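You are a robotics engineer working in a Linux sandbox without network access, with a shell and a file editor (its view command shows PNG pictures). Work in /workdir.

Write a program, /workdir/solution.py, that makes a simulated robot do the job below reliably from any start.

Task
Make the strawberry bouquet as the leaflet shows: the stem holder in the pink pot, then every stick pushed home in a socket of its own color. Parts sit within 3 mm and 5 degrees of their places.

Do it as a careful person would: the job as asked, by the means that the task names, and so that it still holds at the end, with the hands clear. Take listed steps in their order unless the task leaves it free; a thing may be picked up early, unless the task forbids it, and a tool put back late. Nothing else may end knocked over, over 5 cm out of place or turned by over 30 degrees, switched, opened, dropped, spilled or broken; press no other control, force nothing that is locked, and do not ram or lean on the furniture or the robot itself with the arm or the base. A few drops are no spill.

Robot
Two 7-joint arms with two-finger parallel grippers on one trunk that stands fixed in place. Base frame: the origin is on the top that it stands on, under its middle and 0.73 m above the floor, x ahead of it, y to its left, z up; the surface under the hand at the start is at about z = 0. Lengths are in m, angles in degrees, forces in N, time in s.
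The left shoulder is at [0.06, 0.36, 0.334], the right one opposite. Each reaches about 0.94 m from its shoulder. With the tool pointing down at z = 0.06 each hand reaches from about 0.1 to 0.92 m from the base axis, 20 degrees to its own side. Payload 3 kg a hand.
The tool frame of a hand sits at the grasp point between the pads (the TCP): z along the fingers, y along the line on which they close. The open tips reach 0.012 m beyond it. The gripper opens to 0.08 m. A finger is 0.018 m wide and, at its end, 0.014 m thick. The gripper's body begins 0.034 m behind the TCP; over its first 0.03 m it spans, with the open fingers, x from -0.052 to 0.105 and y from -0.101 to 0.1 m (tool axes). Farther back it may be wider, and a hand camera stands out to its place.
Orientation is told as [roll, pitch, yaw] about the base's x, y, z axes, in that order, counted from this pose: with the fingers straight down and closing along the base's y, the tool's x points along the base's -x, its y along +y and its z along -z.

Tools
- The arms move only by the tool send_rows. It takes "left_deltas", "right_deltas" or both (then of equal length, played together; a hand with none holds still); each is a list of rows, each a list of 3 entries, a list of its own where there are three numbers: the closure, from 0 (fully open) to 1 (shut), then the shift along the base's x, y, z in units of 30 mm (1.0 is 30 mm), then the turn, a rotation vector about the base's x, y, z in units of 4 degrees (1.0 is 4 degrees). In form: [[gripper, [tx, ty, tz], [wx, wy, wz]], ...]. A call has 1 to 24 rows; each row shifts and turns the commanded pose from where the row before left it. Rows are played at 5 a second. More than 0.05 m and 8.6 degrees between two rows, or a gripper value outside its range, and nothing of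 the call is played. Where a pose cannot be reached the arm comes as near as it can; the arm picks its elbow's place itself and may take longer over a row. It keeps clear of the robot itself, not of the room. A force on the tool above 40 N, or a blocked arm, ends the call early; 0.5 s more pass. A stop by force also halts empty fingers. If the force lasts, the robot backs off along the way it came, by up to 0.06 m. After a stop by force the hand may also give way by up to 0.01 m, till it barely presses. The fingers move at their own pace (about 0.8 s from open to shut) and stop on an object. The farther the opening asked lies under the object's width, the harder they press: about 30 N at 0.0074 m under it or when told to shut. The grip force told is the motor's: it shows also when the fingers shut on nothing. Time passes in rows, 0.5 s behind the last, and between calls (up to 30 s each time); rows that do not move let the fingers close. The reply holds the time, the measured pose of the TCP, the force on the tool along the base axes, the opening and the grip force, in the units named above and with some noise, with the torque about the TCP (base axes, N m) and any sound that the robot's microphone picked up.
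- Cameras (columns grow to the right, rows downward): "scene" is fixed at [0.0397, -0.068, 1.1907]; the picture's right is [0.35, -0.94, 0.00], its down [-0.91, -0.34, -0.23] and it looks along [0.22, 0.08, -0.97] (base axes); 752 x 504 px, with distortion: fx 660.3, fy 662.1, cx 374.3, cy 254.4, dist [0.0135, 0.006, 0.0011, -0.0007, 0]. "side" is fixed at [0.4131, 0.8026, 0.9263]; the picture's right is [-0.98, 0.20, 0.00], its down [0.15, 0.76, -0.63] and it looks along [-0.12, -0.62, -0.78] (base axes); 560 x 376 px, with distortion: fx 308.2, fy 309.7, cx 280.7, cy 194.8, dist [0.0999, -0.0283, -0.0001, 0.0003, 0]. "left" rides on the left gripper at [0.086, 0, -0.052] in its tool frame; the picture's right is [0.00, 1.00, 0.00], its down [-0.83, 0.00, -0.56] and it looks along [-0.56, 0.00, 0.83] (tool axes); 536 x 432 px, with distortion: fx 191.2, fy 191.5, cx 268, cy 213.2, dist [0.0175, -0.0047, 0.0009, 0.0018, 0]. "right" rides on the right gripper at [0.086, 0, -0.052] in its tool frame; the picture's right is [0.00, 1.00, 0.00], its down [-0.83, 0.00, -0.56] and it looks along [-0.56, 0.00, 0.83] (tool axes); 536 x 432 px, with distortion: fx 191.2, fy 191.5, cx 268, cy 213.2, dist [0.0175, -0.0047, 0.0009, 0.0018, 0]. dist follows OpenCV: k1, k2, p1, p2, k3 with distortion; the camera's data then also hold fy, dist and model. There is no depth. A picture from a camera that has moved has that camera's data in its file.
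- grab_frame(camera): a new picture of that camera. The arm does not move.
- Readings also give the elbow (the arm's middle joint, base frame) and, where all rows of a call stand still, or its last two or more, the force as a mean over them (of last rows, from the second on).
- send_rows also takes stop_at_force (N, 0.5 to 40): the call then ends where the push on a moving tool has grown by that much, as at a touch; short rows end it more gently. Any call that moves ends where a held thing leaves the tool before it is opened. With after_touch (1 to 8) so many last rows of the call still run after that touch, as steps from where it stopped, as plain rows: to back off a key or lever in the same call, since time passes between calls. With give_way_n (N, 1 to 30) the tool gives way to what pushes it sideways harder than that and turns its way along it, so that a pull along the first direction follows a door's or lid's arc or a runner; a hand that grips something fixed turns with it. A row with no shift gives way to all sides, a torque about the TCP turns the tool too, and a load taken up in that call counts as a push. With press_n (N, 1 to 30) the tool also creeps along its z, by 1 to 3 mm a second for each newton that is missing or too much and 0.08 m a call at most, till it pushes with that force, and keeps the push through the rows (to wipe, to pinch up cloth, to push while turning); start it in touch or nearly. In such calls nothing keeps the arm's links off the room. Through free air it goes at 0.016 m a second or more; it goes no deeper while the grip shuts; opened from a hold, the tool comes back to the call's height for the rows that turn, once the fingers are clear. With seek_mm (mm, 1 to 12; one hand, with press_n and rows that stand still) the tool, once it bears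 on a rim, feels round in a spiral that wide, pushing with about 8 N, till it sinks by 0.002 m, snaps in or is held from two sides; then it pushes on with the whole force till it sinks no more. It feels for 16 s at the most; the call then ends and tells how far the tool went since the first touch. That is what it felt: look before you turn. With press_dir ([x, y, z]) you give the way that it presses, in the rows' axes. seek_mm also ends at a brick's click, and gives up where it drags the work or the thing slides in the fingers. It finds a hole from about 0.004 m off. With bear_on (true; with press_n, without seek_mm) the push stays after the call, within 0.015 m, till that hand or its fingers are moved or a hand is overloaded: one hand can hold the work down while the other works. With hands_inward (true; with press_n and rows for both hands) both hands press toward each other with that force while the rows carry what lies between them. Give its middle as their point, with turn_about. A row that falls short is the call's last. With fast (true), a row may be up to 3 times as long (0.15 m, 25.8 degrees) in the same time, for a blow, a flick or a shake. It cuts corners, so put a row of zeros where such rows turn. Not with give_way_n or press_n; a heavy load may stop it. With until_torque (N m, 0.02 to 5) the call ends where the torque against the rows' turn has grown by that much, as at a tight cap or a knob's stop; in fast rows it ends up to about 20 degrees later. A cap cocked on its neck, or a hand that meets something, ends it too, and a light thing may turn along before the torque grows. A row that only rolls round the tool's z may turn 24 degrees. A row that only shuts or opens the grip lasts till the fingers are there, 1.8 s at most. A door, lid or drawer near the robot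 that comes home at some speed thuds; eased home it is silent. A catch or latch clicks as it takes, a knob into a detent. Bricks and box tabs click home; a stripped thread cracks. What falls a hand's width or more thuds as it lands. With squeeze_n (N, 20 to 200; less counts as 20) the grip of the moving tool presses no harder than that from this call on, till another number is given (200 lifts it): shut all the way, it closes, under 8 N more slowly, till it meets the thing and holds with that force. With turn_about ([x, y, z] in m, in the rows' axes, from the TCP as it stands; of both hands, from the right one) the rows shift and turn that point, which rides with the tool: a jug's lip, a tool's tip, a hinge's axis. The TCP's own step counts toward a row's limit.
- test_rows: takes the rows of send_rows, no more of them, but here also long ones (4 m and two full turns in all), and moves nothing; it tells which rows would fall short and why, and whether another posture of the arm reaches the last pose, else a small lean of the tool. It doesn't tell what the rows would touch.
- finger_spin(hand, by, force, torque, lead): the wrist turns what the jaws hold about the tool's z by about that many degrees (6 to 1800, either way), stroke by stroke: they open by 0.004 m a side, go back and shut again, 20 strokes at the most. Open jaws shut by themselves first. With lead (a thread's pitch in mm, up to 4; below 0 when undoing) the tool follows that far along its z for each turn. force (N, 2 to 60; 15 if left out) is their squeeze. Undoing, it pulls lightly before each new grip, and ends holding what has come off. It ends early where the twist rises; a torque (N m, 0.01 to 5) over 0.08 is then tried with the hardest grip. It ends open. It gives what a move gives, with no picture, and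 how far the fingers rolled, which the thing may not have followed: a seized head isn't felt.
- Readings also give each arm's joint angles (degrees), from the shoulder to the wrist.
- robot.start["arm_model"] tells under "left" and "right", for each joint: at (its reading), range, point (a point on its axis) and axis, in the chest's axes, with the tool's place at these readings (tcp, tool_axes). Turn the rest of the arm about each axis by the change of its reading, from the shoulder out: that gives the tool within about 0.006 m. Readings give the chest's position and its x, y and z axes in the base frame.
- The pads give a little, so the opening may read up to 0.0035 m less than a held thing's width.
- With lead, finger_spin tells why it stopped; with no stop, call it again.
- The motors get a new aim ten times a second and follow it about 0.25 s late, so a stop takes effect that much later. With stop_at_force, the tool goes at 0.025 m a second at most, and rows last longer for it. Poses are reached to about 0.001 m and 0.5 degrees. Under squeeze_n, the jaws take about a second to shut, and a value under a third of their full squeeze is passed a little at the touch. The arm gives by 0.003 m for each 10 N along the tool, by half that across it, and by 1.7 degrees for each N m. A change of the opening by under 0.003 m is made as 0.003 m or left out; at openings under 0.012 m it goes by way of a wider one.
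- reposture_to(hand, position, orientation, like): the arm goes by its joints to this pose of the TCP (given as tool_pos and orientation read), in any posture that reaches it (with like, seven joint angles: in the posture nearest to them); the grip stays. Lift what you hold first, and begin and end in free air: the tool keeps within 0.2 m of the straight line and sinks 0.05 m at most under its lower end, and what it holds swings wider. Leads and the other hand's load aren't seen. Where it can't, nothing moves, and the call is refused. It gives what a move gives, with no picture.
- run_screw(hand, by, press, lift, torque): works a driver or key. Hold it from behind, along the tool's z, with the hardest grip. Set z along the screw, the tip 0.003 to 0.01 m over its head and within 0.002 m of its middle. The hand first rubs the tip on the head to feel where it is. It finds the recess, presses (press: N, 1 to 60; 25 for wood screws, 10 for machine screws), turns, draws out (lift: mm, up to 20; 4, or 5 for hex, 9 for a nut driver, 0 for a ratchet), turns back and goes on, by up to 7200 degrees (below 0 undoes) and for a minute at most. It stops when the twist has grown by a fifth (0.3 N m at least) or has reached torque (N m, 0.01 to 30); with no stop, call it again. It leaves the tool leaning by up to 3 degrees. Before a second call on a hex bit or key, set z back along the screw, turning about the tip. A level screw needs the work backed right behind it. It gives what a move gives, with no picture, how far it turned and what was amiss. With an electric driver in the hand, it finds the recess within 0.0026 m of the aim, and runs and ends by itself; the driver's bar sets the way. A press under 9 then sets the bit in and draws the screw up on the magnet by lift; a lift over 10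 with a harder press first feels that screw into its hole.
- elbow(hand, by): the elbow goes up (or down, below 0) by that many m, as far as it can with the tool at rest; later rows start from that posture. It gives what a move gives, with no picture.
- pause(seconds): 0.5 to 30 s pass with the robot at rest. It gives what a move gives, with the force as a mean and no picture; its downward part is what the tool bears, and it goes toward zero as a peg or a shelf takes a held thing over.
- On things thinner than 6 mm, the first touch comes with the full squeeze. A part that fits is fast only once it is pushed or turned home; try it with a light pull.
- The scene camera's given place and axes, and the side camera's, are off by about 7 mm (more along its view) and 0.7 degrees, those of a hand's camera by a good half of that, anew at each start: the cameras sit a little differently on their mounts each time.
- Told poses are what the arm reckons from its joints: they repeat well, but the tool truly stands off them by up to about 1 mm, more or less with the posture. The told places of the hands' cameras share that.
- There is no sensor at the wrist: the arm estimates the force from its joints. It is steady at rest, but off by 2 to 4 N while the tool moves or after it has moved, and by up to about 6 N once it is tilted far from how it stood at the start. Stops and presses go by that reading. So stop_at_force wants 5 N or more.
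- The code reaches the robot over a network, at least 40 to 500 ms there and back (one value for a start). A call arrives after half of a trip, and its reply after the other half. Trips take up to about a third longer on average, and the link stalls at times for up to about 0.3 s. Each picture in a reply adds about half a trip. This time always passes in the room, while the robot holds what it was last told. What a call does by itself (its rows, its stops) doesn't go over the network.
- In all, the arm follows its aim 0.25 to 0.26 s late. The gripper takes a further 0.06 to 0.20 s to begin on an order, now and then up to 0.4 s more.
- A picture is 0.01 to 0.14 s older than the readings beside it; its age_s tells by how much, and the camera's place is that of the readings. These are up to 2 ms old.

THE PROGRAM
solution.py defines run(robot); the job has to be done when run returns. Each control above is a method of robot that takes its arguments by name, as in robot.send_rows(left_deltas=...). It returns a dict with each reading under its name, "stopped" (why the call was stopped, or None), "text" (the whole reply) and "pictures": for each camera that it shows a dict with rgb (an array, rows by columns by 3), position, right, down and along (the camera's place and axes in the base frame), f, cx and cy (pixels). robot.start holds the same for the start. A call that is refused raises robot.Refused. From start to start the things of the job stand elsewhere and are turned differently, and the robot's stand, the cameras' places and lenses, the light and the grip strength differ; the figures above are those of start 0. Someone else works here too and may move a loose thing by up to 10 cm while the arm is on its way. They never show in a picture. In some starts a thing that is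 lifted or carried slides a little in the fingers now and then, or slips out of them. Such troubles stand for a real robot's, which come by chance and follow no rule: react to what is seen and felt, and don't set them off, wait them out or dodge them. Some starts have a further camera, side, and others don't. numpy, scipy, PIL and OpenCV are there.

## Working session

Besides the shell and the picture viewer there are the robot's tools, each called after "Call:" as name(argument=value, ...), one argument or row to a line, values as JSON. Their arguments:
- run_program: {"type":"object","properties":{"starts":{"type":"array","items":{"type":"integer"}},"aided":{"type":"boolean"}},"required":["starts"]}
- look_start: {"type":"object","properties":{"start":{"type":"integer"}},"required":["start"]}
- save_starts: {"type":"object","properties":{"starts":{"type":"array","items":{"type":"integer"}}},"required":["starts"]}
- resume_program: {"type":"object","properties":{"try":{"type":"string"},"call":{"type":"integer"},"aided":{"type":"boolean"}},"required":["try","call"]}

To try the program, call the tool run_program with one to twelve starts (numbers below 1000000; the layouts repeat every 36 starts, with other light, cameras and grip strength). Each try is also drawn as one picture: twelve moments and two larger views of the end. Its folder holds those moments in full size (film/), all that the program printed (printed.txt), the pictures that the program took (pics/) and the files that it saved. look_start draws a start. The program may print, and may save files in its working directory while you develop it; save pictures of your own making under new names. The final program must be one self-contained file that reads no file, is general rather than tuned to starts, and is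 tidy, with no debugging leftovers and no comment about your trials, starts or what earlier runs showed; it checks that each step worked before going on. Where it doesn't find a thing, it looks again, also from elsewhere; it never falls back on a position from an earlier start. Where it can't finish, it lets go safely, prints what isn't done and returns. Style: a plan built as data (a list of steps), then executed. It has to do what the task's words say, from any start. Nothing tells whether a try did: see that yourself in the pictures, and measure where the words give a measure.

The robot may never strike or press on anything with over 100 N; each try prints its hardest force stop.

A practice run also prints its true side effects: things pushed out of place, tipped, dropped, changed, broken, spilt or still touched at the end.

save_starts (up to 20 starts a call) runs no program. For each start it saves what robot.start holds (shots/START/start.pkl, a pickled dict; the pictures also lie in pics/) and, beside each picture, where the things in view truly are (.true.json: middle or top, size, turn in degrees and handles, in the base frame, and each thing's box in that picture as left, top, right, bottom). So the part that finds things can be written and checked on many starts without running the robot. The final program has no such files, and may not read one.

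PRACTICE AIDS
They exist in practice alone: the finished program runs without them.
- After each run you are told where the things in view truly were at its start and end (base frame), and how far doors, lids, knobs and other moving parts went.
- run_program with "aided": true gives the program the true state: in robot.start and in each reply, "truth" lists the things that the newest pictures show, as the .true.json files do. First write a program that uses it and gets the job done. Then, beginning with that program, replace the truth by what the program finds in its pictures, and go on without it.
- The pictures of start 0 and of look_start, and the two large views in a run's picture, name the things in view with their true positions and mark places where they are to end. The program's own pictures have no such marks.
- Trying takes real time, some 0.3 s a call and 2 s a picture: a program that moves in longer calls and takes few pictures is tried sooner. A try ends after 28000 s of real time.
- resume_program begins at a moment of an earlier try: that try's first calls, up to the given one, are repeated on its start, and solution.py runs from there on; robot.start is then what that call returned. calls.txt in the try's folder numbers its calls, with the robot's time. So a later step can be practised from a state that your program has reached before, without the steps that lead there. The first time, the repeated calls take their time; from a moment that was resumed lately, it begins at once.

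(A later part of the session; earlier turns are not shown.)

```bash
cd /workdir; cat src/i_job.py
```

```text
# ---------------------------------------------------------------------------- doing things

TOUCH, GENTLE, FIRM = 7, 20, 30  # N: a touch, the grip on a head, and that on a shaft
CLOSE_LOOK = 25 * MM  # how far from a tight grasp a second picture is taken
HOVER = 5 * MM  # height of a stick's tip over its socket for the last picture
OVERSHOOT = 7 * MM  # how far beyond its place a thing is aimed, so that a touch ends the move
TWIST = 2.5 * DEG  # how far a heart's face may be turned from its place
PATIENCE = 9  # attempts after which a stick is put down to be picked up afresh
FEELERS = (0, 2 * MM, -2 * MM)  # where the tip is tried, toward the camera and away from it


def squared_up(thing, grasp):
    """The thing's frame in the tool's, once the pads have drawn it to their middle and laid it flat against them."""
    short, aside = grasp.settings[4:6]
    middle, turn = place(thing.frame @ grasp.tool, np.array([[0, -aside, short]]))[0], np.eye(3)
    if thing.kind and not grasp.on_head:
        turn = turn_onto(thing.axis, across(thing.axis, EY))
    elif thing.kind and thing.kind.flat and abs(thing.frame[1, 1]) > 0.7:
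        turn = turn_onto(thing.frame[:3, 1], EY * thing.frame[1, 1])
    return pose(across(middle, EY), turn) @ pose(-middle) @ thing.frame


class Job(Workplace):
    """The handling of the things; each action checks its outcome and raises Setback if it failed."""

    def __init__(self, robot):
        super().__init__(robot)
        self.shunned = []  # tool poses that did not work
        self.attempts = 0  # to plant the stick in hand
        self.pot_places = []  # where the pot stood at first, and where someone else has put it since

    @property
    def planner(self):
        return Planner(self.table, self.hands, self.shunned)

    @property
    def loaded(self):
        return next((hand for hand in self.hands.values() if hand.held), None)

    def go_to_start(self, way, posture=None):
        try:
            self.travel(way.hand, way.posture if posture is None else posture)
        except Setback:
            self.shunned.append(way.tool)
            raise

    @contextmanager
    def taking(self, way, posture=None):
        """Goes to the start of the way.  After a setback the hand comes back there, and the way is shunned."""
        self.go_to_start(way, posture)
        start = way.hand.tool
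        try:
            yield
        except Setback as setback:
            if not isinstance(setback, Slide):
                self.shunned.append(way.tool)
            way.hand.move(start, step=0.01, stop_at_force=20)
            raise

    def ease(self, hand, goal, force=TOUCH):
        """A straight move that ends at a touch.  Returns how far from the goal it ended."""
        stopped = hand.move(goal, step=5 * MM, stop_at_force=force)
        if stopped and "force" not in stopped:
            raise held_up(hand, stopped)
        return norm(hand.tool[:3, 3] - goal[:3, 3]) if stopped else 0.0

    def back_off(self, hand):
        """Out along the way in, and on for as long again where there is room."""
        shift = -hand.tool[:3, 2] * BACK_OFF
        twice = self.farther(hand, hand.posture, shift, 2) is not None
        hand.move(shifted(hand.tool, shift * (1 + twice)), step=0.01, stop_at_force=20)

    def farther(self, hand, posture, shift, times=1):
        """The posture after so many straight moves, if the last leads into more open room; else None."""
        trail = hand.arm.follow(posture, shifted(hand.arm.tool(posture), shift * times))
        if trail is not None:
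            gaps = self.clearance(hand).free(trail[len(trail) * (times - 1) // times:])
            if gaps.min() >= min(gaps[0] - MM, 8 * MM):
                return trail[-1]
        return None

    def release(self, hand, play):
        hand.held = None
        hand.grip(hand.opening + 2 * MM + 2 * play)

    def go_in(self, way, seen):
        """Brings the open fingers round the thing by sight.  Returns its frame in the tool's."""
        hand, grasp, thing = way.hand, way.grasp, way.thing
        for distance in (CLOSE_LOOK, 0) if grasp.cost > 2 else (0,):
            if seen is None:
                raise Setback("a thing is not where it was seen")
            if not way.suits(seen):
                raise Setback("a thing has moved")
            short = self.ease(hand, backed(shifted(way.tool, way.shift_for(seen)), distance))
            if short > 3 * MM:
                raise Setback(f"the {hand.name} hand met something on its way in")
            if short:
                hand.move(backed(hand.tool, 0.7 * MM))
            if distance:
                seen = self.spot(thing, self.look(hand), [seen.frame]) or seen
        return invert(hand.tool) @ seen.frame

    def shut(self, way, squeeze):
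        """Shuts the fingers, and tells if they stop at the thing's width."""
        hand, grasp, on_head = way.hand, way.grasp, way.thing.kind and way.grasp.on_head
        hand.grip(0, GENTLE if on_head else squeeze)
        hand.measured = 0
        return max(grasp.width - 6 * MM, EMPTY) < hand.opening < grasp.width + (8 if on_head else 3) * MM

    @contextmanager
    def reaching(self, way):
        """Brings the hand to a thing on the table, and gives the thing's frame in the tool's."""
        hand = way.hand
        self.park(self.other(hand))
        if self.clearance(hand).hand(hand.tool[None], hand.opening, shut_to=0)[0][0] < 3 * MM:
            self.park(hand)
        hand.grip(min(hand.opening, way.grasp.opening))
        with self.taking(way):
            hand.grip(way.grasp.opening)
            yield self.go_in(way, self.spot(way.thing, self.look(hand)))

    def drag(self, way):
        """Slides a lying stick along under the fingertips."""
        hand, press = way.hand, dict(press_n=5, press_dir=[0, 0, -1])
        with self.reaching(way):
            hand.send([(np.zeros(3), np.zeros(3))] * 5, **press)
            if hand.move(shifted(hand.tool, way.exit[0]), step=4 * MM, stop_at_force=15, **press):
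                self.shunned.append(way.tool)
        hand.move(backed(hand.tool), step=0.01, stop_at_force=20)
        self.survey()

    def pick(self, way):
        hand, thing = way.hand, way.thing
        with self.reaching(way) as frame:
            if not self.shut(way, FIRM):
                hand.grip(way.grasp.opening)
                raise Setback(f"the {hand.name} hand did not get hold")
            hand.take(thing, squared_up(thing.at(frame), way.grasp))
            self.table.remove(thing)
            self.attempts = 0
            start = hand.tool
            for shift in way.exit:
                if self.ease(hand, shifted(start, shift), 15) > 0.02:
                    self.ease(hand, start)
                    self.release(hand, 4 * MM)
                    raise Setback("a thing is caught where it lies")

    def hand_over(self, giver, going_on):
        ways = self.planner.hand_over(giver, going_on)
        if ways is None:
            raise Detour("the hands find no way to meet")
        (give, take), taker = ways, self.other(giver)
        self.park(taker)
        self.go_to_start(give)
        take.thing = giver.load
        taker.grip(take.grasp.opening)
        if not (self.find_load(giver) or self.find_load(giver)):
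            raise Detour("the stick cannot be made out between the hands")
        if not take.suits(giver.load):
            raise Slide("the stick has turned in the fingers")
        held = giver.held
        with self.taking(take):
            seen = self.spot(giver.load, self.look(taker, without=giver), jostled(giver.load.frame))
            if seen is None or not take.suits(seen):
                raise Slide("the stick is not where it was between the hands")
            frame = self.go_in(take, seen)
            giver.grip(0, GENTLE)  # a stick breaks between two firm grips
            giver.held = None  # the taker may draw the stick out of the giver's fingers
            if not self.shut(take, GENTLE) and (giver.opening > EMPTY or taker.opening < EMPTY):
                giver.held = held
                taker.grip(take.grasp.opening)
                raise Setback(f"the {taker.name} hand did not get hold")
        taker.take(held, squared_up(held.at(frame), take.grasp))
        self.release(giver, RELEASE)
        if not take.grasp.on_head:
            taker.grip(0, FIRM)
        giver.move(backed(giver.tool), stop_at_force=20)
        self.park(giver)

    def take_aim(self, way, far):
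        """Looks from over the socket.  Returns the holder as seen from here, and the tool pose that puts the stick home."""
        hand = way.hand
        view = self.look(hand)
        if self.has_slid(hand, view, by_tip=far):
            raise Slide("the stick has slid in the fingers")
        holder = self.spot_in_pot(view)
        home, tool = home_in(holder, way.socket), way.tool if far else hand.tool
        tilt = np.cross((tool @ hand.held.frame)[:3, 2], home[:3, 2]) * far
        axes = Rotation.from_rotvec(tilt).as_matrix() @ (tool @ hand.held.frame)[:3, :3]
        length = EZ * hand.held.kind.length
        return holder, pose(place(home, -length[None])[0], axes) @ pose(length) @ invert(hand.held.frame)

    def insert(self, way):
        """Pushes the held stick home and lets go."""
        hand, table = way.hand, self.table
        out = table.home(way.socket)[:3, 2]
        self.park(self.other(hand))
        with self.taking(way, self.farther(hand, way.posture, out * 0.03)):
            holder, target = self.take_aim(way, far=True)
            for feeler in FEELERS:
                if self.ease(hand, shifted(target, out * (SOCKET_DEPTH + HOVER))) > 3 * MM:
                    raise Setback("the stick met something on its way to the socket")
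                holder, target = self.take_aim(way, far=False)
                aim = shifted(target, feeler * unit(across(target[:3, 0], out)))
                self.ease(hand, shifted(aim, out * (SOCKET_DEPTH + HOVER - 2 * MM)))
                short = self.ease(hand, shifted(aim, -out * OVERSHOOT))
                if 0 < short < OVERSHOOT + SOCKET_DEPTH / 2:
                    break
                hand.move(shifted(aim, out * (SOCKET_DEPTH + HOVER + 3 * MM)), step=0.01)
                if not short:
                    raise Detour("the stick finds no bottom")
            else:
                raise Detour("the stick does not find its socket")
        home = home_in(holder, way.socket)
        stick = Stick(hand.held.kind, pose(home[:3, 3], axes_from(out, hand.load.frame[:3, 0])), socket=way.socket)
        hold = hand.held.frame
        table.sticks.append(stick)
        self.leave_standing(hand, stick)
        for _ in range(2 * stick.kind.flat):
            twist = (offset(home, stick.frame)[1] @ out + np.pi / 2) % np.pi - np.pi / 2
            if abs(twist) < TWIST:
                break
            if self.ease(hand, stick.frame @ pose(axes=spin(2, -twist)) @ invert(hold)) < 3 * MM:
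                hand.grip(0, GENTLE)  # the pads turn the heart's face outward again
            self.leave_standing(hand, stick)
        stick.frame = table.holder.frame @ invert(holder.frame) @ stick.frame

    def leave_standing(self, hand, stick):
        """Lets go of a stick in its socket, backs off and looks at it."""
        hand.held = None
        hand.grip(stick.kind.thickness + 9 * MM)
        self.back_off(hand)
        if not self.stands(stick, self.look(hand)):
            stick.socket = None
            raise Setback("the stick is not seen standing in its socket")

    def set_down(self, hand, target):
        """Lowers the held thing till it touches, lets go and backs off."""
        self.ease(hand, shifted(target, EZ * 0.02))
        self.ease(hand, shifted(target, -EZ * 5 * MM))
        frame, kind = hand.load.frame, hand.held.kind
        if hand.tool[2, 3] - target[2, 3] > 5 * MM and not kind:  # a stick that hangs low lies down by itself
            raise Detour("something is in the way of setting down")
        self.release(hand, 6 * MM)
        self.back_off(hand)
        if kind:
            self.table.sticks.append(Stick(kind, frame))
        else:
            self.table.holder = make_holder(frame)

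    def unload(self):
        """Puts what is held on a free spot, by way of the other hand where it must."""
        for slope in np.array([12, 12, 12, 70]) * DEG:
            way = self.planner.lay_down(self.loaded, slope)
            if way:
                break
            if self.loaded.held.kind:
                with suppress(Detour):
                    self.hand_over(self.loaded, for_laying_down)
        else:
            raise Setback("there is no place to put a thing down")
        self.park(self.other(way.hand))
        with self.taking(way):
            self.set_down(way.hand, way.tool)
        self.survey()

    def deliver(self, hand):
        """Gets the held stick into a socket, changing hands where it must."""
        outlook = Outlook(self.planner, hand.held.kind)
        for _ in range(4):
            if hand.on_head and angle_between(-hand.held.axis, spin(1, 15 * DEG) @ EZ) < 53 * DEG and hand.measured < 5:
                self.park(self.other(hand))
                way = self.planner.plant(hand, outlook.urgency) if self.measure_hold(hand) else None
                if cost_of(way) < min(outlook.handing_on(hand, True) + 3, IMPOSSIBLE):
                    return self.insert(way)
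            self.hand_over(hand, outlook.going_on)
            hand = self.other(hand)
        raise Detour("the stick cannot be brought to a socket")

    def clear_away(self, way):
        """Moves a stick out of the way."""
        if way.drags:
            self.drag(way)
        else:
            self.pick(way)
            self.unload()

    def fetch(self, wanted, going_on):
        """Picks up the one of wanted() that is most pressing, first clearing away what lies in the way."""
        for _ in range(8):
            if not wanted():
                raise Setback("the next thing is not in sight")
            planners = (Planner(self.table, self.hands, self.shunned, nudge) for nudge in NUDGES)
            way = next(filter(None, (planner.toward(wanted(), going_on) for planner in planners)), None)
            if way is None:
                break
            if way.thing in wanted() and not way.drags:
                self.pick(way)
                return way.hand
            self.clear_away(way)
        raise Setback("the next thing is out of reach")

    # The steps of the plan.

    def draw_pot(self):
        """Where the arms have no room to work round the pot, takes it by its wall and draws it a little aside."""
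        if all(norm(self.table.pot.position - spot) > POT_PLAY + 6 * MM for spot in self.pot_places):
            self.pot_places.append(self.table.pot.position)
        way = None if self.loaded else self.planner.draw_pot(self.pot_places)
        if way is None:
            return
        hand = way.hand
        with self.reaching(way):
            try:
                if not self.shut(way, FIRM):
                    raise Setback(f"the {hand.name} hand did not get hold of the pot")
                for shift in (EZ * 3 * MM, way.exit[0], -EZ * 3 * MM):
                    self.ease(hand, shifted(hand.tool, shift), 20)
            finally:
                hand.grip(way.grasp.opening)
        hand.move(backed(hand.tool), step=0.01, stop_at_force=20)
        self.survey()

    def seat_holder(self):
        if self.loaded and self.loaded.held.kind:
            self.unload()
        hand = self.loaded or self.fetch(lambda: [self.table.holder], anyhow)
        way, table = self.planner.seat(hand), self.table
        if way is None:
            self.unload()
            raise Detour("the pot is out of this hand's reach")
        axes = (way.tool @ hand.held.frame)[:3, :3]
        self.park(self.other(hand))
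        with self.taking(way):
            view = self.look(hand)
            held, own_view = self.refit_hold(hand, view, (7, 4, 2.5, 1.5))
            if evidence(held, own_view) > SEEN:
                hand.held.frame = held.frame
            pot = self.spot(table.pot, view)
            if pot is None or norm(pot.position - table.pot.position) > 0.01:
                raise Setback("the pot has moved")
            seat = pose(pot.position + EZ * HOLDER_SEAT, axes)
            self.set_down(hand, seat @ invert(hand.held.frame))
        seen = self.spot(table.holder, self.look(hand), [seat])
        if seen is None or norm(seen.position - seat[:3, 3]) > 6 * MM:
            raise Setback("the holder is not seen to sit in the pot")
        table.holder.frame = pose(table.pot.position + EZ * HOLDER_SEAT, axes_from(EZ, seen.frame[:3, 0]))

    def make_room(self, kind):
        """Moves away the sticks that the bouquet would fence in once it has this kind."""
        for _ in range(5):
            way = None if self.loaded else self.planner.fenced_in(kind)
            if way is None:
                return
            self.clear_away(way)

    def plant_stick(self, kind):
        self.attempts += 1
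        if self.loaded and (self.loaded.held.kind is not kind or self.attempts > PATIENCE):
            self.unload()
        if not self.loaded:
            outlook = Outlook(self.planner, kind)
            if not outlook.possible:
                raise Setback(f"no socket for a {kind.name} can be reached")
            self.fetch(lambda: self.table.waiting(kind), outlook.going_on)
        self.deliver(self.loaded)

    def let_go(self):
        """Puts down whatever is still held, and takes both hands out of the way."""
        for _ in range(3):
            with suppress(Exception):
                if self.loaded:
                    self.unload()
                for hand in self.hands.values():
                    self.park(hand)


# ---------------------------------------------------------------------------- the plan

@dataclass(frozen=True)
class Step:
    """One line of the plan; it is due until the bouquet has this many sticks of the kind."""
    action: str
    kind: Kind = None
    count: int = 0
    tries: int = 25

    def due(self, table):
        if self.kind is None:
            return not table.seated
        return table.seated and table.planted(self.kind) < self.count

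    def carry_out(self, job):
        getattr(job, self.action)(*[self.kind] * (self.kind is not None))


PLAN = [Step("draw_pot", tries=4), Step("seat_holder")] + [
    step for kind in KINDS
    for step in [Step("make_room", kind, 1, tries=5)] + [Step("plant_stick", kind, count + 1) for count in range(kind.count)]]
SURVEYS = 25
KNOCKS = 4  # after so many the table is not as it was understood, and the work is given up


def work_through(job, tries):
    """Carries out the steps that are due.  Tells whether there was any."""
    busy = False
    for step in PLAN:
        while step.due(job.table) and tries[step] < step.tries:
            tries[step] += 1
            busy = True
            try:
                step.carry_out(job)
                break
            except Detour as detour:
                print(f"Another way is needed: {detour}.")
    return busy


def run(robot):
    job, tries = Job(robot), dict.fromkeys(PLAN, 0)
    for _ in range(SURVEYS):
        try:
            job.survey()
            if not work_through(job, tries):
                break
        except Exception as setback:  # whatever it was, a new survey starts from what is there
            print(f"Setback: {setback}.")
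        if job.knocks >= KNOCKS:
            break
    job.let_go()
    if not job.table.seated:
        print("Not done: the stem holder is not in the pot.")
    for kind in KINDS:
        if job.table.free_sockets(kind):
            print(f"Not done: {len(job.table.free_sockets(kind))} of the sockets for a {kind.name} are empty.")
```

```bash
cd /workdir; cat src/g_work.py; cat src/f_motion.py
```

```text
# Where each hand's camera stands in a survey: x, y and which way it is turned.
STATIONS = {"left": [(0.42, 0.53, -10), (0.28, 0.49, 20), (0.27, 0.31, 0), (0.42, 0.30, -50), (0.41, 0.12, -80),
                     (0.24, 0.14, -30), (0.34, 0.0, 30)],
            "right": [(0.42, -0.40, 10), (0.27, -0.38, 0), (0.24, -0.20, 25), (0.42, -0.20, 60), (0.41, -0.01, 90),
                      (0.22, -0.04, 40), (0.35, 0.08, -20)]}
OUTPOSTS = {"left": [(0.42, 0.74, -20), (0.2, 0.68, 10), (0.58, 0.42, -60)],  # further ones, while a stick is missing
            "right": [(0.56, -0.44, 60), (0.17, -0.52, -20), (0.14, -0.15, 0)]}
SURVEY_HEIGHT = 0.295
SEEN = 0.25  # the evidence from which on a thing counts as seen


def aimed_cameras(spots, target, yaws):
    """Tool poses that put the camera on the spots, looking at the target."""
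    along = unit(target - spots)
    down = unit(across(heading(yaws), along))
    return pose(spots, np.stack([np.cross(down, along), down, along], -1)) @ invert(CAMERA_MOUNT)


def backdrop(eyes, points):
    """Where the lines of sight through the points meet the table's top; far away if they don't."""
    rays = unit(points - eyes)
    return eyes + rays * eyes[..., 2:] / np.maximum(-rays[..., 2:], 0.01)


def before_green(table, eyes, points):
    """Whether the points are seen with the open table behind them."""
    ground = backdrop(eyes, points)
    return table.inside(ground, 0.03) & (np.abs(ground[..., 0] - table.middle[0] - 0.26) < 0.22)


def held_up(hand, reason):
    """A move that the robot refused has touched nothing."""
    return (Detour if reason.startswith("refused") else Setback)(f"the {hand.name} hand was held up ({reason})")


def best_fit(trials, reaches, unseen=0.5):
    """Fits each thing to its picture.  Returns the one borne out best, the first being favoured, and its evidence."""
    rated = []
    for thing, view in trials:
        fit([thing], [view], reaches)
        rated.append((thing, evidence(thing, view, unseen)))
    return max(rated, key=lambda pair: pair[1] * (1.15 if pair is rated[0] else 1))


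def jostled(frame):
    """The frame, and the same a little off in each direction."""
    return [frame, *shifted(frame, np.vstack([np.eye(3), -np.eye(3)]) * 6 * MM)]


class Workplace:
    """The robot, together with what it knows of the table."""

    def __init__(self, robot):
        self.robot, self.readings, self.knocks = robot, robot.start, 0
        self.hands = {name: Hand(self, name) for name in HANDS}
        self.cameras = {name: Camera() for name in HANDS}
        self.table = Table(*green_extent([View(picture, Camera()) for picture in robot.start["pictures"].values()]))

    def call(self, control, **arguments):
        try:
            self.readings = getattr(self.robot, control)(**arguments)
        except self.robot.Refused as refusal:
            return f"refused: {refusal}"
        for hand in self.hands.values():
            if hand.held and (hand.opening < EMPTY or f"({hand.name} hand): the held thing left" in str(self.readings["stopped"])):
                hand.held, hand.closure = None, 1 - hand.opening / FULL_OPENING
                raise Setback(f"the {hand.name} hand has lost its load")
        return self.readings["stopped"]

    def other(self, hand):
        return self.hands[OTHER[hand.name]]

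    def clearance(self, hand, things=None):
        return Clearance(hand.arm, self.table, self.table.obstacles() if things is None else things, hand.opening,
                         self.other(hand).balls(), hand.held and hand.held.balls())

    def travel(self, hand, posture, things=None):
        if hand.arm.apart(hand.posture, posture) < 8 * MM:
            return
        route = self.clearance(hand, things).route(hand.posture, posture)
        if route is None:
            raise Detour(f"the {hand.name} hand has no clear way")
        for waypoint in route:
            stopped = hand.swing(waypoint)
            if stopped:
                self.knocks += "force" in stopped
                raise held_up(hand, stopped)

    def park(self, hand, things=None):
        self.travel(hand, rest_posture(hand.arm), things)

    def go_to_any(self, hand, tools, costs, things=None):
        """Goes to the cheapest of the tool poses that is in free air and can be reached.  Tells if there was one."""
        clear = self.clearance(hand, things)
        roomy = np.nonzero(np.min([*clear.hand(tools, hand.opening), clear.load(tools)], 0) > 12 * MM)[0]
        index, postures, strain = clear.postures_for(tools[roomy], hand.posture, 10 * DEG, 1)
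        for posture in postures[np.argsort(0.5 * strain + costs[roomy[index]])[:12:4]]:
            with suppress(Detour):
                self.travel(hand, posture, things)
                return True
        return False

    def look(self, hand, without=None):
        """A picture from the hand's camera, less its own gripper; its place is reckoned from the tool's."""
        view = View(self.robot.grab_frame(camera=hand.name)["pictures"][hand.name], self.cameras[hand.name])
        view.told = hand.tool @ CAMERA_MOUNT
        view.hide_gripper(hand.tool, hand.opening)
        loads = [some.load.balls() for some in self.hands.values() if some.held and some is not without]
        view.bodies = np.vstack([POLE, self.other(hand).arm.balls(self.other(hand).posture, self.other(hand).opening),
                                 hand.balls()[:len(FOOT_BALLS) + 12], *loads])
        return view

    def look_from(self, hand, spot, target, yaw, things):
        """A picture from the nearest viewpoint that can be reached, or None."""
        toward_middle = -np.sign(spot[1])
        changes = grid([0, -0.04, 0.04], np.array([0, 0.05, 0.1]) * toward_middle, [0, 0.03, 0.06, 0.1, 0.15, 0.2],
                       np.array([0, -25, 25, -55, 55, -90, 90]) * DEG)
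        tools = aimed_cameras(spot + changes[:, :3], target, yaw + changes[:, 3])
        if not self.go_to_any(hand, tools, 15 * norm(changes[:, :3]) + 0.5 * np.abs(changes[:, 3]), things):
            return None
        view = self.look(hand)
        view.paint_balls(view.open, view.bodies, MM)
        return view

    def survey(self):
        """Looks over the whole table, from places that differ a little each time, and models it anew."""
        things, views = np.vstack([self.table.obstacles(), self.table.unseen()]), []
        for hand in sorted(self.hands.values(), key=lambda hand: hand.held is not None):
            self.park(hand)
        missing = 0 < len(self.table.sticks) < len(SOCKETS) - any(hand.held for hand in self.hands.values())
        for hand in self.hands.values():
            stations = np.array(OUTPOSTS[hand.name] * missing + STATIONS[hand.name])
            for x, y, yaw in stations + RANDOM.uniform(-1, 1, stations.shape) * [0.02, 0.02, 20]:
                target = self.table.middle + [x, y, 0]
                views.append(self.look_from(hand, target + EZ * SURVEY_HEIGHT, target, yaw * DEG, things))
            self.park(hand, things)
        in_hand = [hand.held for hand in self.hands.values() if hand.held]
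        self.table = read_table(list(filter(None, views)), in_hand, self.table)

    def shown(self, thing, view, twin=None):
        """The picture, less the parts where the robot or other things hide this one."""
        return view.clear_for(twin or thing, np.vstack([self.table.obstacles(thing), view.bodies]))

    def stands(self, stick, view):
        """Fits a stick that was just pushed home to the picture, and tells if it leans no more than its socket allows."""
        view, upright = self.shown(stick, view), stick.axis
        fit([stick], [view], (7, 4, 2.5, 1.5))
        return evidence(stick, view) > SEEN and angle_between(stick.axis, upright) < 6 * DEG

    def spot(self, thing, view, guesses=(), play=None, needed=SEEN):
        """A twin of the thing where the picture shows it, near its frame or the guessed ones; or None.

        An arm's told pose is off by a little, differently in each posture, so a hand is steered by
        where its own camera shows a thing from close by.
        """
        play = play or (([3, 3, 2.5], [2, 2, 4]) if thing.kind else ([3, 3, 1], [0.2, 0.2, 2]))
        trials = [thing.at(frame).loosened(leeway(*play)) for frame in list(guesses) or [thing.frame]]
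        best, borne_out = best_fit([(trial, self.shown(thing, view, trial)) for trial in trials], (7, 4, 2.5, 1.5))
        return best if borne_out > needed else None

    def spot_in_pot(self, view):
        """The seated holder as the picture shows it, going by the pot's rim, which the sticks hide least."""
        pot, holder = self.table.pot, self.table.holder
        seen = self.spot(pot, view, needed=0.2)
        if seen is None or norm(seen.position - pot.position) > 8 * MM:
            raise Setback("the pot is not where it was seen")
        shift = self.spot(pot, view, play=(1, 0.2), needed=-1).position - pot.position
        return self.spot(holder, view, [shifted(holder.frame, shift)], (0.5, [0.2, 0.2, 1.2]), needed=-1)

    def refit_hold(self, hand, view, reaches, guesses=()):
        """The held thing fitted to the picture, and the picture with its place told in the tool's frame."""
        view = view.relative_to(hand.tool)
        return best_fit([(hand.held.at(frame), view) for frame in list(guesses) or [hand.held.frame]], reaches)[0], view

    def measure_hold(self, hand):
        """Finds out where the held stick's tip is, by looking at it before bare table.  Tells if it was seen."""
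        hand.measured += 1
        if hand.measured == 3 or hand.opening < hand.width - 0.8 * MM:
            self.find_load(hand)  # the hand's own camera hardly shows how far out in the fingers the head sits
            self.park(self.other(hand))
        things = np.vstack([self.table.obstacles(), POLE, *(some.arm.foot for some in self.hands.values())])
        clear = Clearance(None, self.table, things, 0, things[:0])
        for attempt in range(4):
            scale = RANDOM.uniform(min(attempt / 3, 0.6), 1, (600, 1))
            shifts, turns = (RANDOM.normal(0, size, (600, 3)) * scale for size in (0.1, 0.5))
            tools = pose(hand.tool[:3, 3] + shifts, Rotation.from_rotvec(turns).as_matrix() @ hand.tool[:3, :3])
            eyes = place(tools, CAMERA_MOUNT[None, :3, 3])
            ground = backdrop(eyes, place(tools, np.linspace(hand.held.position, hand.held.tip, 4)[1:]))
            room = clear.to_points(np.linspace(0.7 * eyes + 0.3 * ground, ground, 16, axis=2))
            bare = ((unit(ground - eyes)[:, -1, 2] < -0.55) & (room[:, -1] > 0.025) & self.table.inside(ground[:, -1], 0.1)
                    & (ground[:, -1, 0] > 0.15) & (tools[:, 2, 3] < 0.55))
            costs = 10 * norm(shifts) + 2 * norm(turns) - 20 * room.sum(1)
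            if bare.any() and self.go_to_any(hand, tools[bare], costs[bare]):
                view = self.look(hand)
                view.shaded = True
                trial, view = self.refit_hold(hand, view, (10, 6, 3, 2, 1.5), jostled(hand.held.frame))
                if evidence(trial, view) > SEEN and coloured(trial, view) > 0.45 and shows_tip(view, trial):
                    hand.confirmed = hand.confirmed + 1 if norm(trial.tip - hand.held.tip) < 2.5 * MM else 0
                    hand.held.frame = trial.frame
                    return True
        return False

    def look_across(self, hand):
        """The other hand's picture of the plane in which the held stick can swing, or None."""
        watcher, tool, reach = self.other(hand), hand.tool, norm(hand.held.balls()[:, :3]).max() + 0.01
        plane = place(tool, rings([(reach * share, 0) for share in (0.4, 0.7, 1)])[:, [0, 2, 1]])
        sides = unit(RANDOM.normal([0, 0, 0.3], 0.4, (800, 3)) + np.outer(RANDOM.choice([-1, 1], 800), EY))
        eyes = place(tool, sides * RANDOM.uniform(0.19, 0.26, (800, 1)))
        marks = np.vstack([plane[:24:3], np.linspace(hand.load.position, hand.load.tip, 8)])
        sight_lines = np.linspace(eyes[:, None], marks, 10, axis=2)[:, :, :-1]
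        hidden = ball_gap(balls(sight_lines, 0).reshape(-1, 9, 4), place_balls(tool, BODY_BALLS)).reshape(800, -1) < 0
        costs = 5 * (1 - np.abs(sides[:, 1])) + 6 * hidden.mean(1) + 3 * (1 - before_green(self.table, eyes[:, None], marks).mean(1))
        costs += 4 * (norm(eyes - (watcher.tool @ CAMERA_MOUNT)[:3, 3]) < 0.12)  # a second look is from elsewhere
        some = np.repeat(np.argsort(costs)[:150], 3)
        tools = aimed_cameras(eyes[some], tool[:3, 3], RANDOM.uniform(0, 2 * np.pi, len(some)))
        if not self.go_to_any(watcher, tools, costs[some], np.vstack([self.table.obstacles(), balls(plane, 0.015)])):
            return None
        return self.look(watcher, without=hand)

    def find_load(self, hand):
        """Finds the held stick, wherever it has swung or slid to between the pads.  Tells if it was seen."""
        view = self.look_across(hand)
        if view is None:
            return False
        held, tool = hand.held, hand.tool
        turns, belows, asides = grid(np.arange(0, 360, 3) * DEG, [0] if hand.on_head else span(0.022, held.kind.length, 0.005),
                                     np.array([-8, -4, 0, 4, 8]) * MM).T
        frames = pose(axes=spin(1, turns)) @ pose(np.outer(belows, held.axis) + np.outer(asides, np.cross(EY, held.axis)),
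                                                  held.frame[:3, :3])
        mask = view.open.copy()
        view.paint_balls(mask, view.bodies)
        heads = fuse([view], place(tool @ frames, held.core), View.colours, [mask])[..., SHADE[held.kind.colour]].mean(1)
        shafts = fuse([view], place(tool @ frames, np.outer(-span(*held.shaft, 5 * MM), EZ)), View.lines, [mask]).mean(1)
        votes, guesses = shafts * (1 if hand.on_head else heads), [held.frame]
        for _ in range(6):
            guesses.append(frames[np.argmax(votes)])
            votes[(norm(frames[:, :3, 3] - guesses[-1][:3, 3]) < 0.015) & (frames[:, :3, 2] @ guesses[-1][:3, 2] > 0.98)] = 0
        trials = [gripped(held, frame).at(tool @ frame) for frame in guesses]
        for trial in trials:
            trial.leeway = leeway(4, [1, 5, 10 * held.kind.flat + 0.01])
        seen, borne_out = best_fit([(trial, self.shown(held, view, trial)) for trial in trials], (7, 4, 2.5, 1.5), unseen=0.1)
        if borne_out > SEEN:
            hand.take(held, invert(tool) @ seen.frame)
        return borne_out > SEEN

    def has_slid(self, hand, view, by_tip):
        trial, view = self.refit_hold(hand, view, (4, 2.5, 1.5))
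        gain = evidence(trial, view) - evidence(hand.held, view)
        return (hand.confirmed < 2 and norm(trial.tip - hand.held.tip) > 2.2 * MM
                and gain > (0.02 if by_tip and shows_tip(view, trial) else 0.1))
# ---------------------------------------------------------------------------- keeping clear

POLE = np.vstack([balls(np.linspace([0, 0, 0.1], [-0.17, 0, 0.8], 24), 0.028),
                  balls(np.linspace([-0.08, 0, 0.065], [0.06, 0, 0.065], 8), 0.042), balls([0, 0, 0.02], 0.055)])
LINK_MARGIN = 12 * MM


class Clearance:
    """Tells how clear one arm, with what it holds, stays of the table's things and the other arm."""

    def __init__(self, arm, table, things, opening, other_arm, held=None):
        self.arm, self.table, self.opening, self.held = arm, table, opening, held
        self.things = things
        self.other_arm, self.bulky = other_arm, np.vstack([POLE, other_arm])
        self.tree = cKDTree(things[:, :3])

    def near(self, points, reach):
        low, high = points.reshape(-1, 3).min(0) - reach, points.reshape(-1, 3).max(0) + reach
        things = np.vstack([self.things, self.bulky])
        return things[((things[:, :3] > low - things[:, 3:]) & (things[:, :3] < high + things[:, 3:])).all(1)]

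    def to_things(self, some):
        distance, index = self.tree.query(some[..., :3], k=2, distance_upper_bound=some[..., 3].max() + 0.07)
        radius = np.append(self.things[:, 3], 0)[index]
        return np.minimum((distance - radius).min(-1) - some[..., 3], 0.05).min(-1)

    def to_points(self, points):
        return self.to_things(np.concatenate([points, 0 * points[..., :1]], -1))

    def hand(self, tools, opening, way_in=0.0, shut_to=None):
        """Gaps of the fingers and of the gripper's body."""
        corners = place(tools, both_fingers(FINGER_CORNERS, opening)), place(tools, BODY_CORNERS)
        gaps = hand_gaps(tools, opening, self.near(np.concatenate(corners, 1), 0.04 + way_in), way_in, shut_to)
        return [np.minimum(gap, self.table.fixed_gap(points).min(1)) for gap, points in zip(gaps, corners)]

    def load(self, tools):
        """Gap of the held thing."""
        if self.held is None:
            return np.ones(len(tools))
        held = place_balls(tools, self.held)
        fixed = (self.table.fixed_gap(held[..., :3]) - held[..., 3]).min(-1)
        return np.minimum(np.minimum(self.to_things(held), ball_gap(held, self.bulky)), fixed)

    def links(self, postures):
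        """Gap of the arm's links, less the margin that they need."""
        frames = self.arm.frames(postures)
        links = self.arm.link_balls(frames)
        moving = links[:, LINK_OF_BALL >= 2]
        hand = place_balls(frames[:, 7], BODY_BALLS[::2] if self.held is None
                           else np.vstack([BODY_BALLS[::2], self.held[::3]]))
        trunk = np.concatenate([links[:, LINK_OF_BALL <= 1], np.tile(self.arm.foot, (len(links), 1, 1))], 1)
        return np.min([self.to_things(moving), ball_gap(moving, self.bulky), ball_gap(hand, self.other_arm),
                       (self.table.fixed_gap(moving[..., :3]) - moving[..., 3]).min(-1),
                       ball_gap(links[:, -9:], trunk) - 7 * MM, ball_gap(hand, trunk),
                       ball_gap(hand, links[:, 9:17])], 0) - LINK_MARGIN

    def free(self, postures):
        """The least of all gaps, for postures in free air."""
        tools = self.arm.tool(postures)
        return np.min([*self.hand(tools, self.opening), self.load(tools), self.links(postures) + LINK_MARGIN], 0)

    def postures_for(self, tools, near=None, step=8 * DEG, most=3):
        """Clear postures for the tool poses, a few for each: (index of the pose, posture, cost)."""
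        index, postures = self.arm.solve(tools, step)
        cost = self.arm.strain(postures)
        if near is not None:
            cost = cost + 0.05 * ((postures - near) ** 2).sum(1)
        order = np.lexsort((cost, index))
        index, postures, cost = index[order], postures[order], cost[order]
        rank = np.arange(len(index)) - np.searchsorted(index, index)
        keep = np.zeros(len(index), bool)
        for ranks in ((0, 2, 4), range(6, 16, 2), range(16, 60, 2)):
            enough = np.bincount(index[keep], minlength=len(tools)) >= most
            tried = np.nonzero(np.isin(rank, ranks) & ~enough[index])[0]
            if len(tried):
                gap = self.links(postures[tried])
                keep[tried] = gap > 0
                cost[tried] += np.exp(-np.maximum(gap, 0) / 0.01)
        return index[keep], postures[keep], cost[keep]

    def route(self, start, goal):
        """Waypoints, the goal last, between which the joints can move evenly; None if none are found."""
        ends = np.array([start, goal])
        end_gaps = self.free(ends)

        def passable(a, b):
            coarse = np.linspace(a, b, 5)
            postures = np.linspace(b, a, int(self.arm.apart(coarse[1:], coarse[:-1]).sum() / 0.015) + 2, endpoint=False)
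            for some in (postures[::5], postures):
                away = self.arm.apart(some[:, None], ends)
                needed = (end_gaps - 0.2 * np.abs(end_gaps) - MM + 6 * margin * away).min(1)
                if (self.free(some) < np.minimum(needed, margin)).any():
                    return False
            return True

        for margin, attempts in ((0.022, 120), (0.012, 300), (0.006, 500)):
            path = [start, goal] if passable(start, goal) else self.search(ends, passable, attempts)
            if path:
                short = [0]
                while short[-1] < len(path) - 1:
                    short.append(next(j for j in range(len(path) - 1, short[-1], -1)
                                      if j == short[-1] + 1 or passable(path[short[-1]], path[j])))
                return [path[j] for j in short[1:]]
        return None

    def search(self, ends, passable, attempts):
        """Grows paths from both ends, first by straight moves of the hand and then at random, until two meet."""
        paths, outward = [[[end]] for end in ends], np.sign(self.arm.shoulder[1])
        low, high = self.arm.low + np.array([6, 6, 6, 56, 6, 6, 6]) * DEG, self.arm.high - 6 * DEG
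        low[1] = LEAN_BACK
        escapes = [(side, self.arm.follow(ends[side], shifted(self.arm.tool(ends[side]), np.array(shift)), step=0.03))
                   for shift in ((0, 0, 0.06), (0, 0, 0.13), (0.06, 0, 0.1), (0.15, 0, 0.12), (0.1, 0.1 * outward, 0.1))
                   for side in (0, 1)]
        aims = [(side, trail[-1]) for side, trail in escapes if trail is not None] + [(0, rest_posture(self.arm))]
        for attempt in range(attempts):
            if attempt < len(aims):
                side, aim = aims[attempt]
            else:
                side = attempt % 2
                aim = paths[side][RANDOM.integers(len(paths[side]))][-1]
                aim = aim + RANDOM.choice([0, 0.2]) * (rest_posture(self.arm) - aim)
                aim = np.clip(aim + RANDOM.normal(0, RANDOM.uniform(0.05, 0.4), 7), low, high)
            own, other = (sorted(some, key=lambda path: norm(path[-1] - aim))[:2] for some in (paths[side], paths[1 - side]))
            grown = next((path + [aim] for path in own if passable(path[-1], aim)), None)
            if grown:
                paths[side].append(grown)
                met = next((path for path in other if passable(aim, path[-1])), None)
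                if met:
                    return (grown + met[::-1])[::1 - 2 * side]
        return None


def rest_posture(arm):
    """Hand high above the arm's own side, and the shoulder turned so that it leaves most room for the other arm."""
    return np.array([50, -5, -47, 92, 0, 95, 5] if arm.name == "right" else [-50, -5, 60, 92, 0, 95, 10]) * DEG


# ---------------------------------------------------------------------------- driving the robot

EMPTY = 1.2 * MM  # the opening under which the fingers have nothing between them


def gripped(thing, frame):
    """A twin of the thing with this frame in the tool's; fits may turn it about the pads."""
    twin = Stick(thing.kind, frame) if thing.kind else make_holder(frame)
    twin.hinge = invert(frame) @ pose(axes=axes_from(frame[:3, 2], np.cross(EY, frame[:3, 2])))
    twin.leeway = leeway([2, 1, 2], [3, 5, 0.2 if thing.kind else 3])
    return twin


class Hand:
    """One arm of the robot: its pose, its grip and its camera."""

    def __init__(self, driver, name):
        self.driver, self.name = driver, name
        self.arm = Arm(name, driver.robot.start)
        self.closure = 1 - self.opening / FULL_OPENING
        self.held = None  # the thing in the fingers, with its frame in the tool's
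        self.width = 0  # the opening at the time; it narrows as a berry slides out
        self.measured = self.confirmed = 0  # how often it was measured, and how often in a row it was found where it was

    def reading(self, key):
        return np.array(self.driver.readings[f"{self.name}_{key}"], float)

    @property
    def tool(self):
        turn = Rotation.from_euler("xyz", self.reading("orientation"), degrees=True)
        return pose(self.reading("tool_pos"), turn.as_matrix() @ TOOL_DOWN)

    @property
    def posture(self):
        return self.reading("joint angles") * DEG * self.arm.sense

    @property
    def opening(self):
        return float(self.reading("opening"))

    @property
    def on_head(self):
        return self.opening > 4 * SHAFT_RADIUS

    @property
    def load(self):
        """The held thing, in the base frame."""
        return self.held.at(self.tool @ self.held.frame)

    def take(self, thing, frame):
        """Notes that the fingers have closed on the thing, which has this frame in the tool's."""
        self.held, self.confirmed, self.width = gripped(thing, frame), -1, self.opening

    def balls(self):
        own = self.arm.balls(self.posture, self.opening)
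        return own if self.held is None else np.vstack([own, self.load.balls()])

    def send(self, rows, **options):
        rows = [[float(np.clip(self.closure, 0, 1)), (shift / 0.03).tolist(), (turn / (4 * DEG)).tolist()]
                for shift, turn in rows]
        return self.driver.call("send_rows", **{f"{self.name}_deltas": rows}, **options)

    def move(self, goal, step=0.015, **options):
        """A straight move.  Returns why it stopped early, or None."""
        shift, turn = offset(self.tool, goal)
        count = int(np.ceil(max(norm(shift) / step, norm(turn) / (5 * DEG), 1)))
        for first in range(0, count, 24):
            stopped = self.send([(shift / count, turn / count)] * min(24, count - first), **options)
            if stopped:
                return stopped
        return "refused: out of reach" if norm(self.tool[:3, 3] - goal[:3, 3]) > 9 * MM else None

    def grip(self, opening, squeeze=200):
        if opening == 0 or abs(opening - self.opening) > 1.5 * MM:
            self.closure = 1 - opening / FULL_OPENING
            for _ in range(2):
                if not self.send([(np.zeros(3), np.zeros(3))], squeeze_n=squeeze):
                    break

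    def swing(self, posture):
        """An even move of the joints, in parts short enough to stay near a straight line."""
        start = self.posture
        for parts in range(1, 12):
            steps = np.linspace(start, posture, 8 * parts + 1)
            points = self.arm.tool(steps)[:, :3, 3]
            arcs = np.array([points[8 * i:8 * i + 9] for i in range(parts)])
            bulge = norm(arcs - np.linspace(arcs[:, 0], arcs[:, -1], 9, axis=1)).max()
            dip = (arcs[:, [0, -1], 2].min(1) - arcs[..., 2].min(1)).max()
            if bulge < 0.08 and dip < 0.025 and np.abs(posture - start).max() < parts * 100 * DEG:
                break
        return next(filter(None, map(self.reposture, steps[8::8])), None)

    def reposture(self, target, halvings=3):
        """One move by the joints, made in halves if the robot refuses to swing its load that far at once."""
        tool = self.arm.tool(target)
        turn = Rotation.from_matrix(tool[:3, :3] @ TOOL_DOWN).as_euler("xyz", degrees=True)
        stopped = self.driver.call("reposture_to", hand=self.name, position=tool[:3, 3].tolist(),
                                   orientation=turn.tolist(), like=(target / DEG * self.arm.sense).tolist())
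        if stopped and stopped.startswith("refused") and self.held and halvings:
            return self.reposture((self.posture + target) / 2, halvings - 1) or self.reposture(target, halvings - 1)
        return stopped or ("the arm took another posture" if self.arm.apart(self.posture, target) > 0.05 else None)
```

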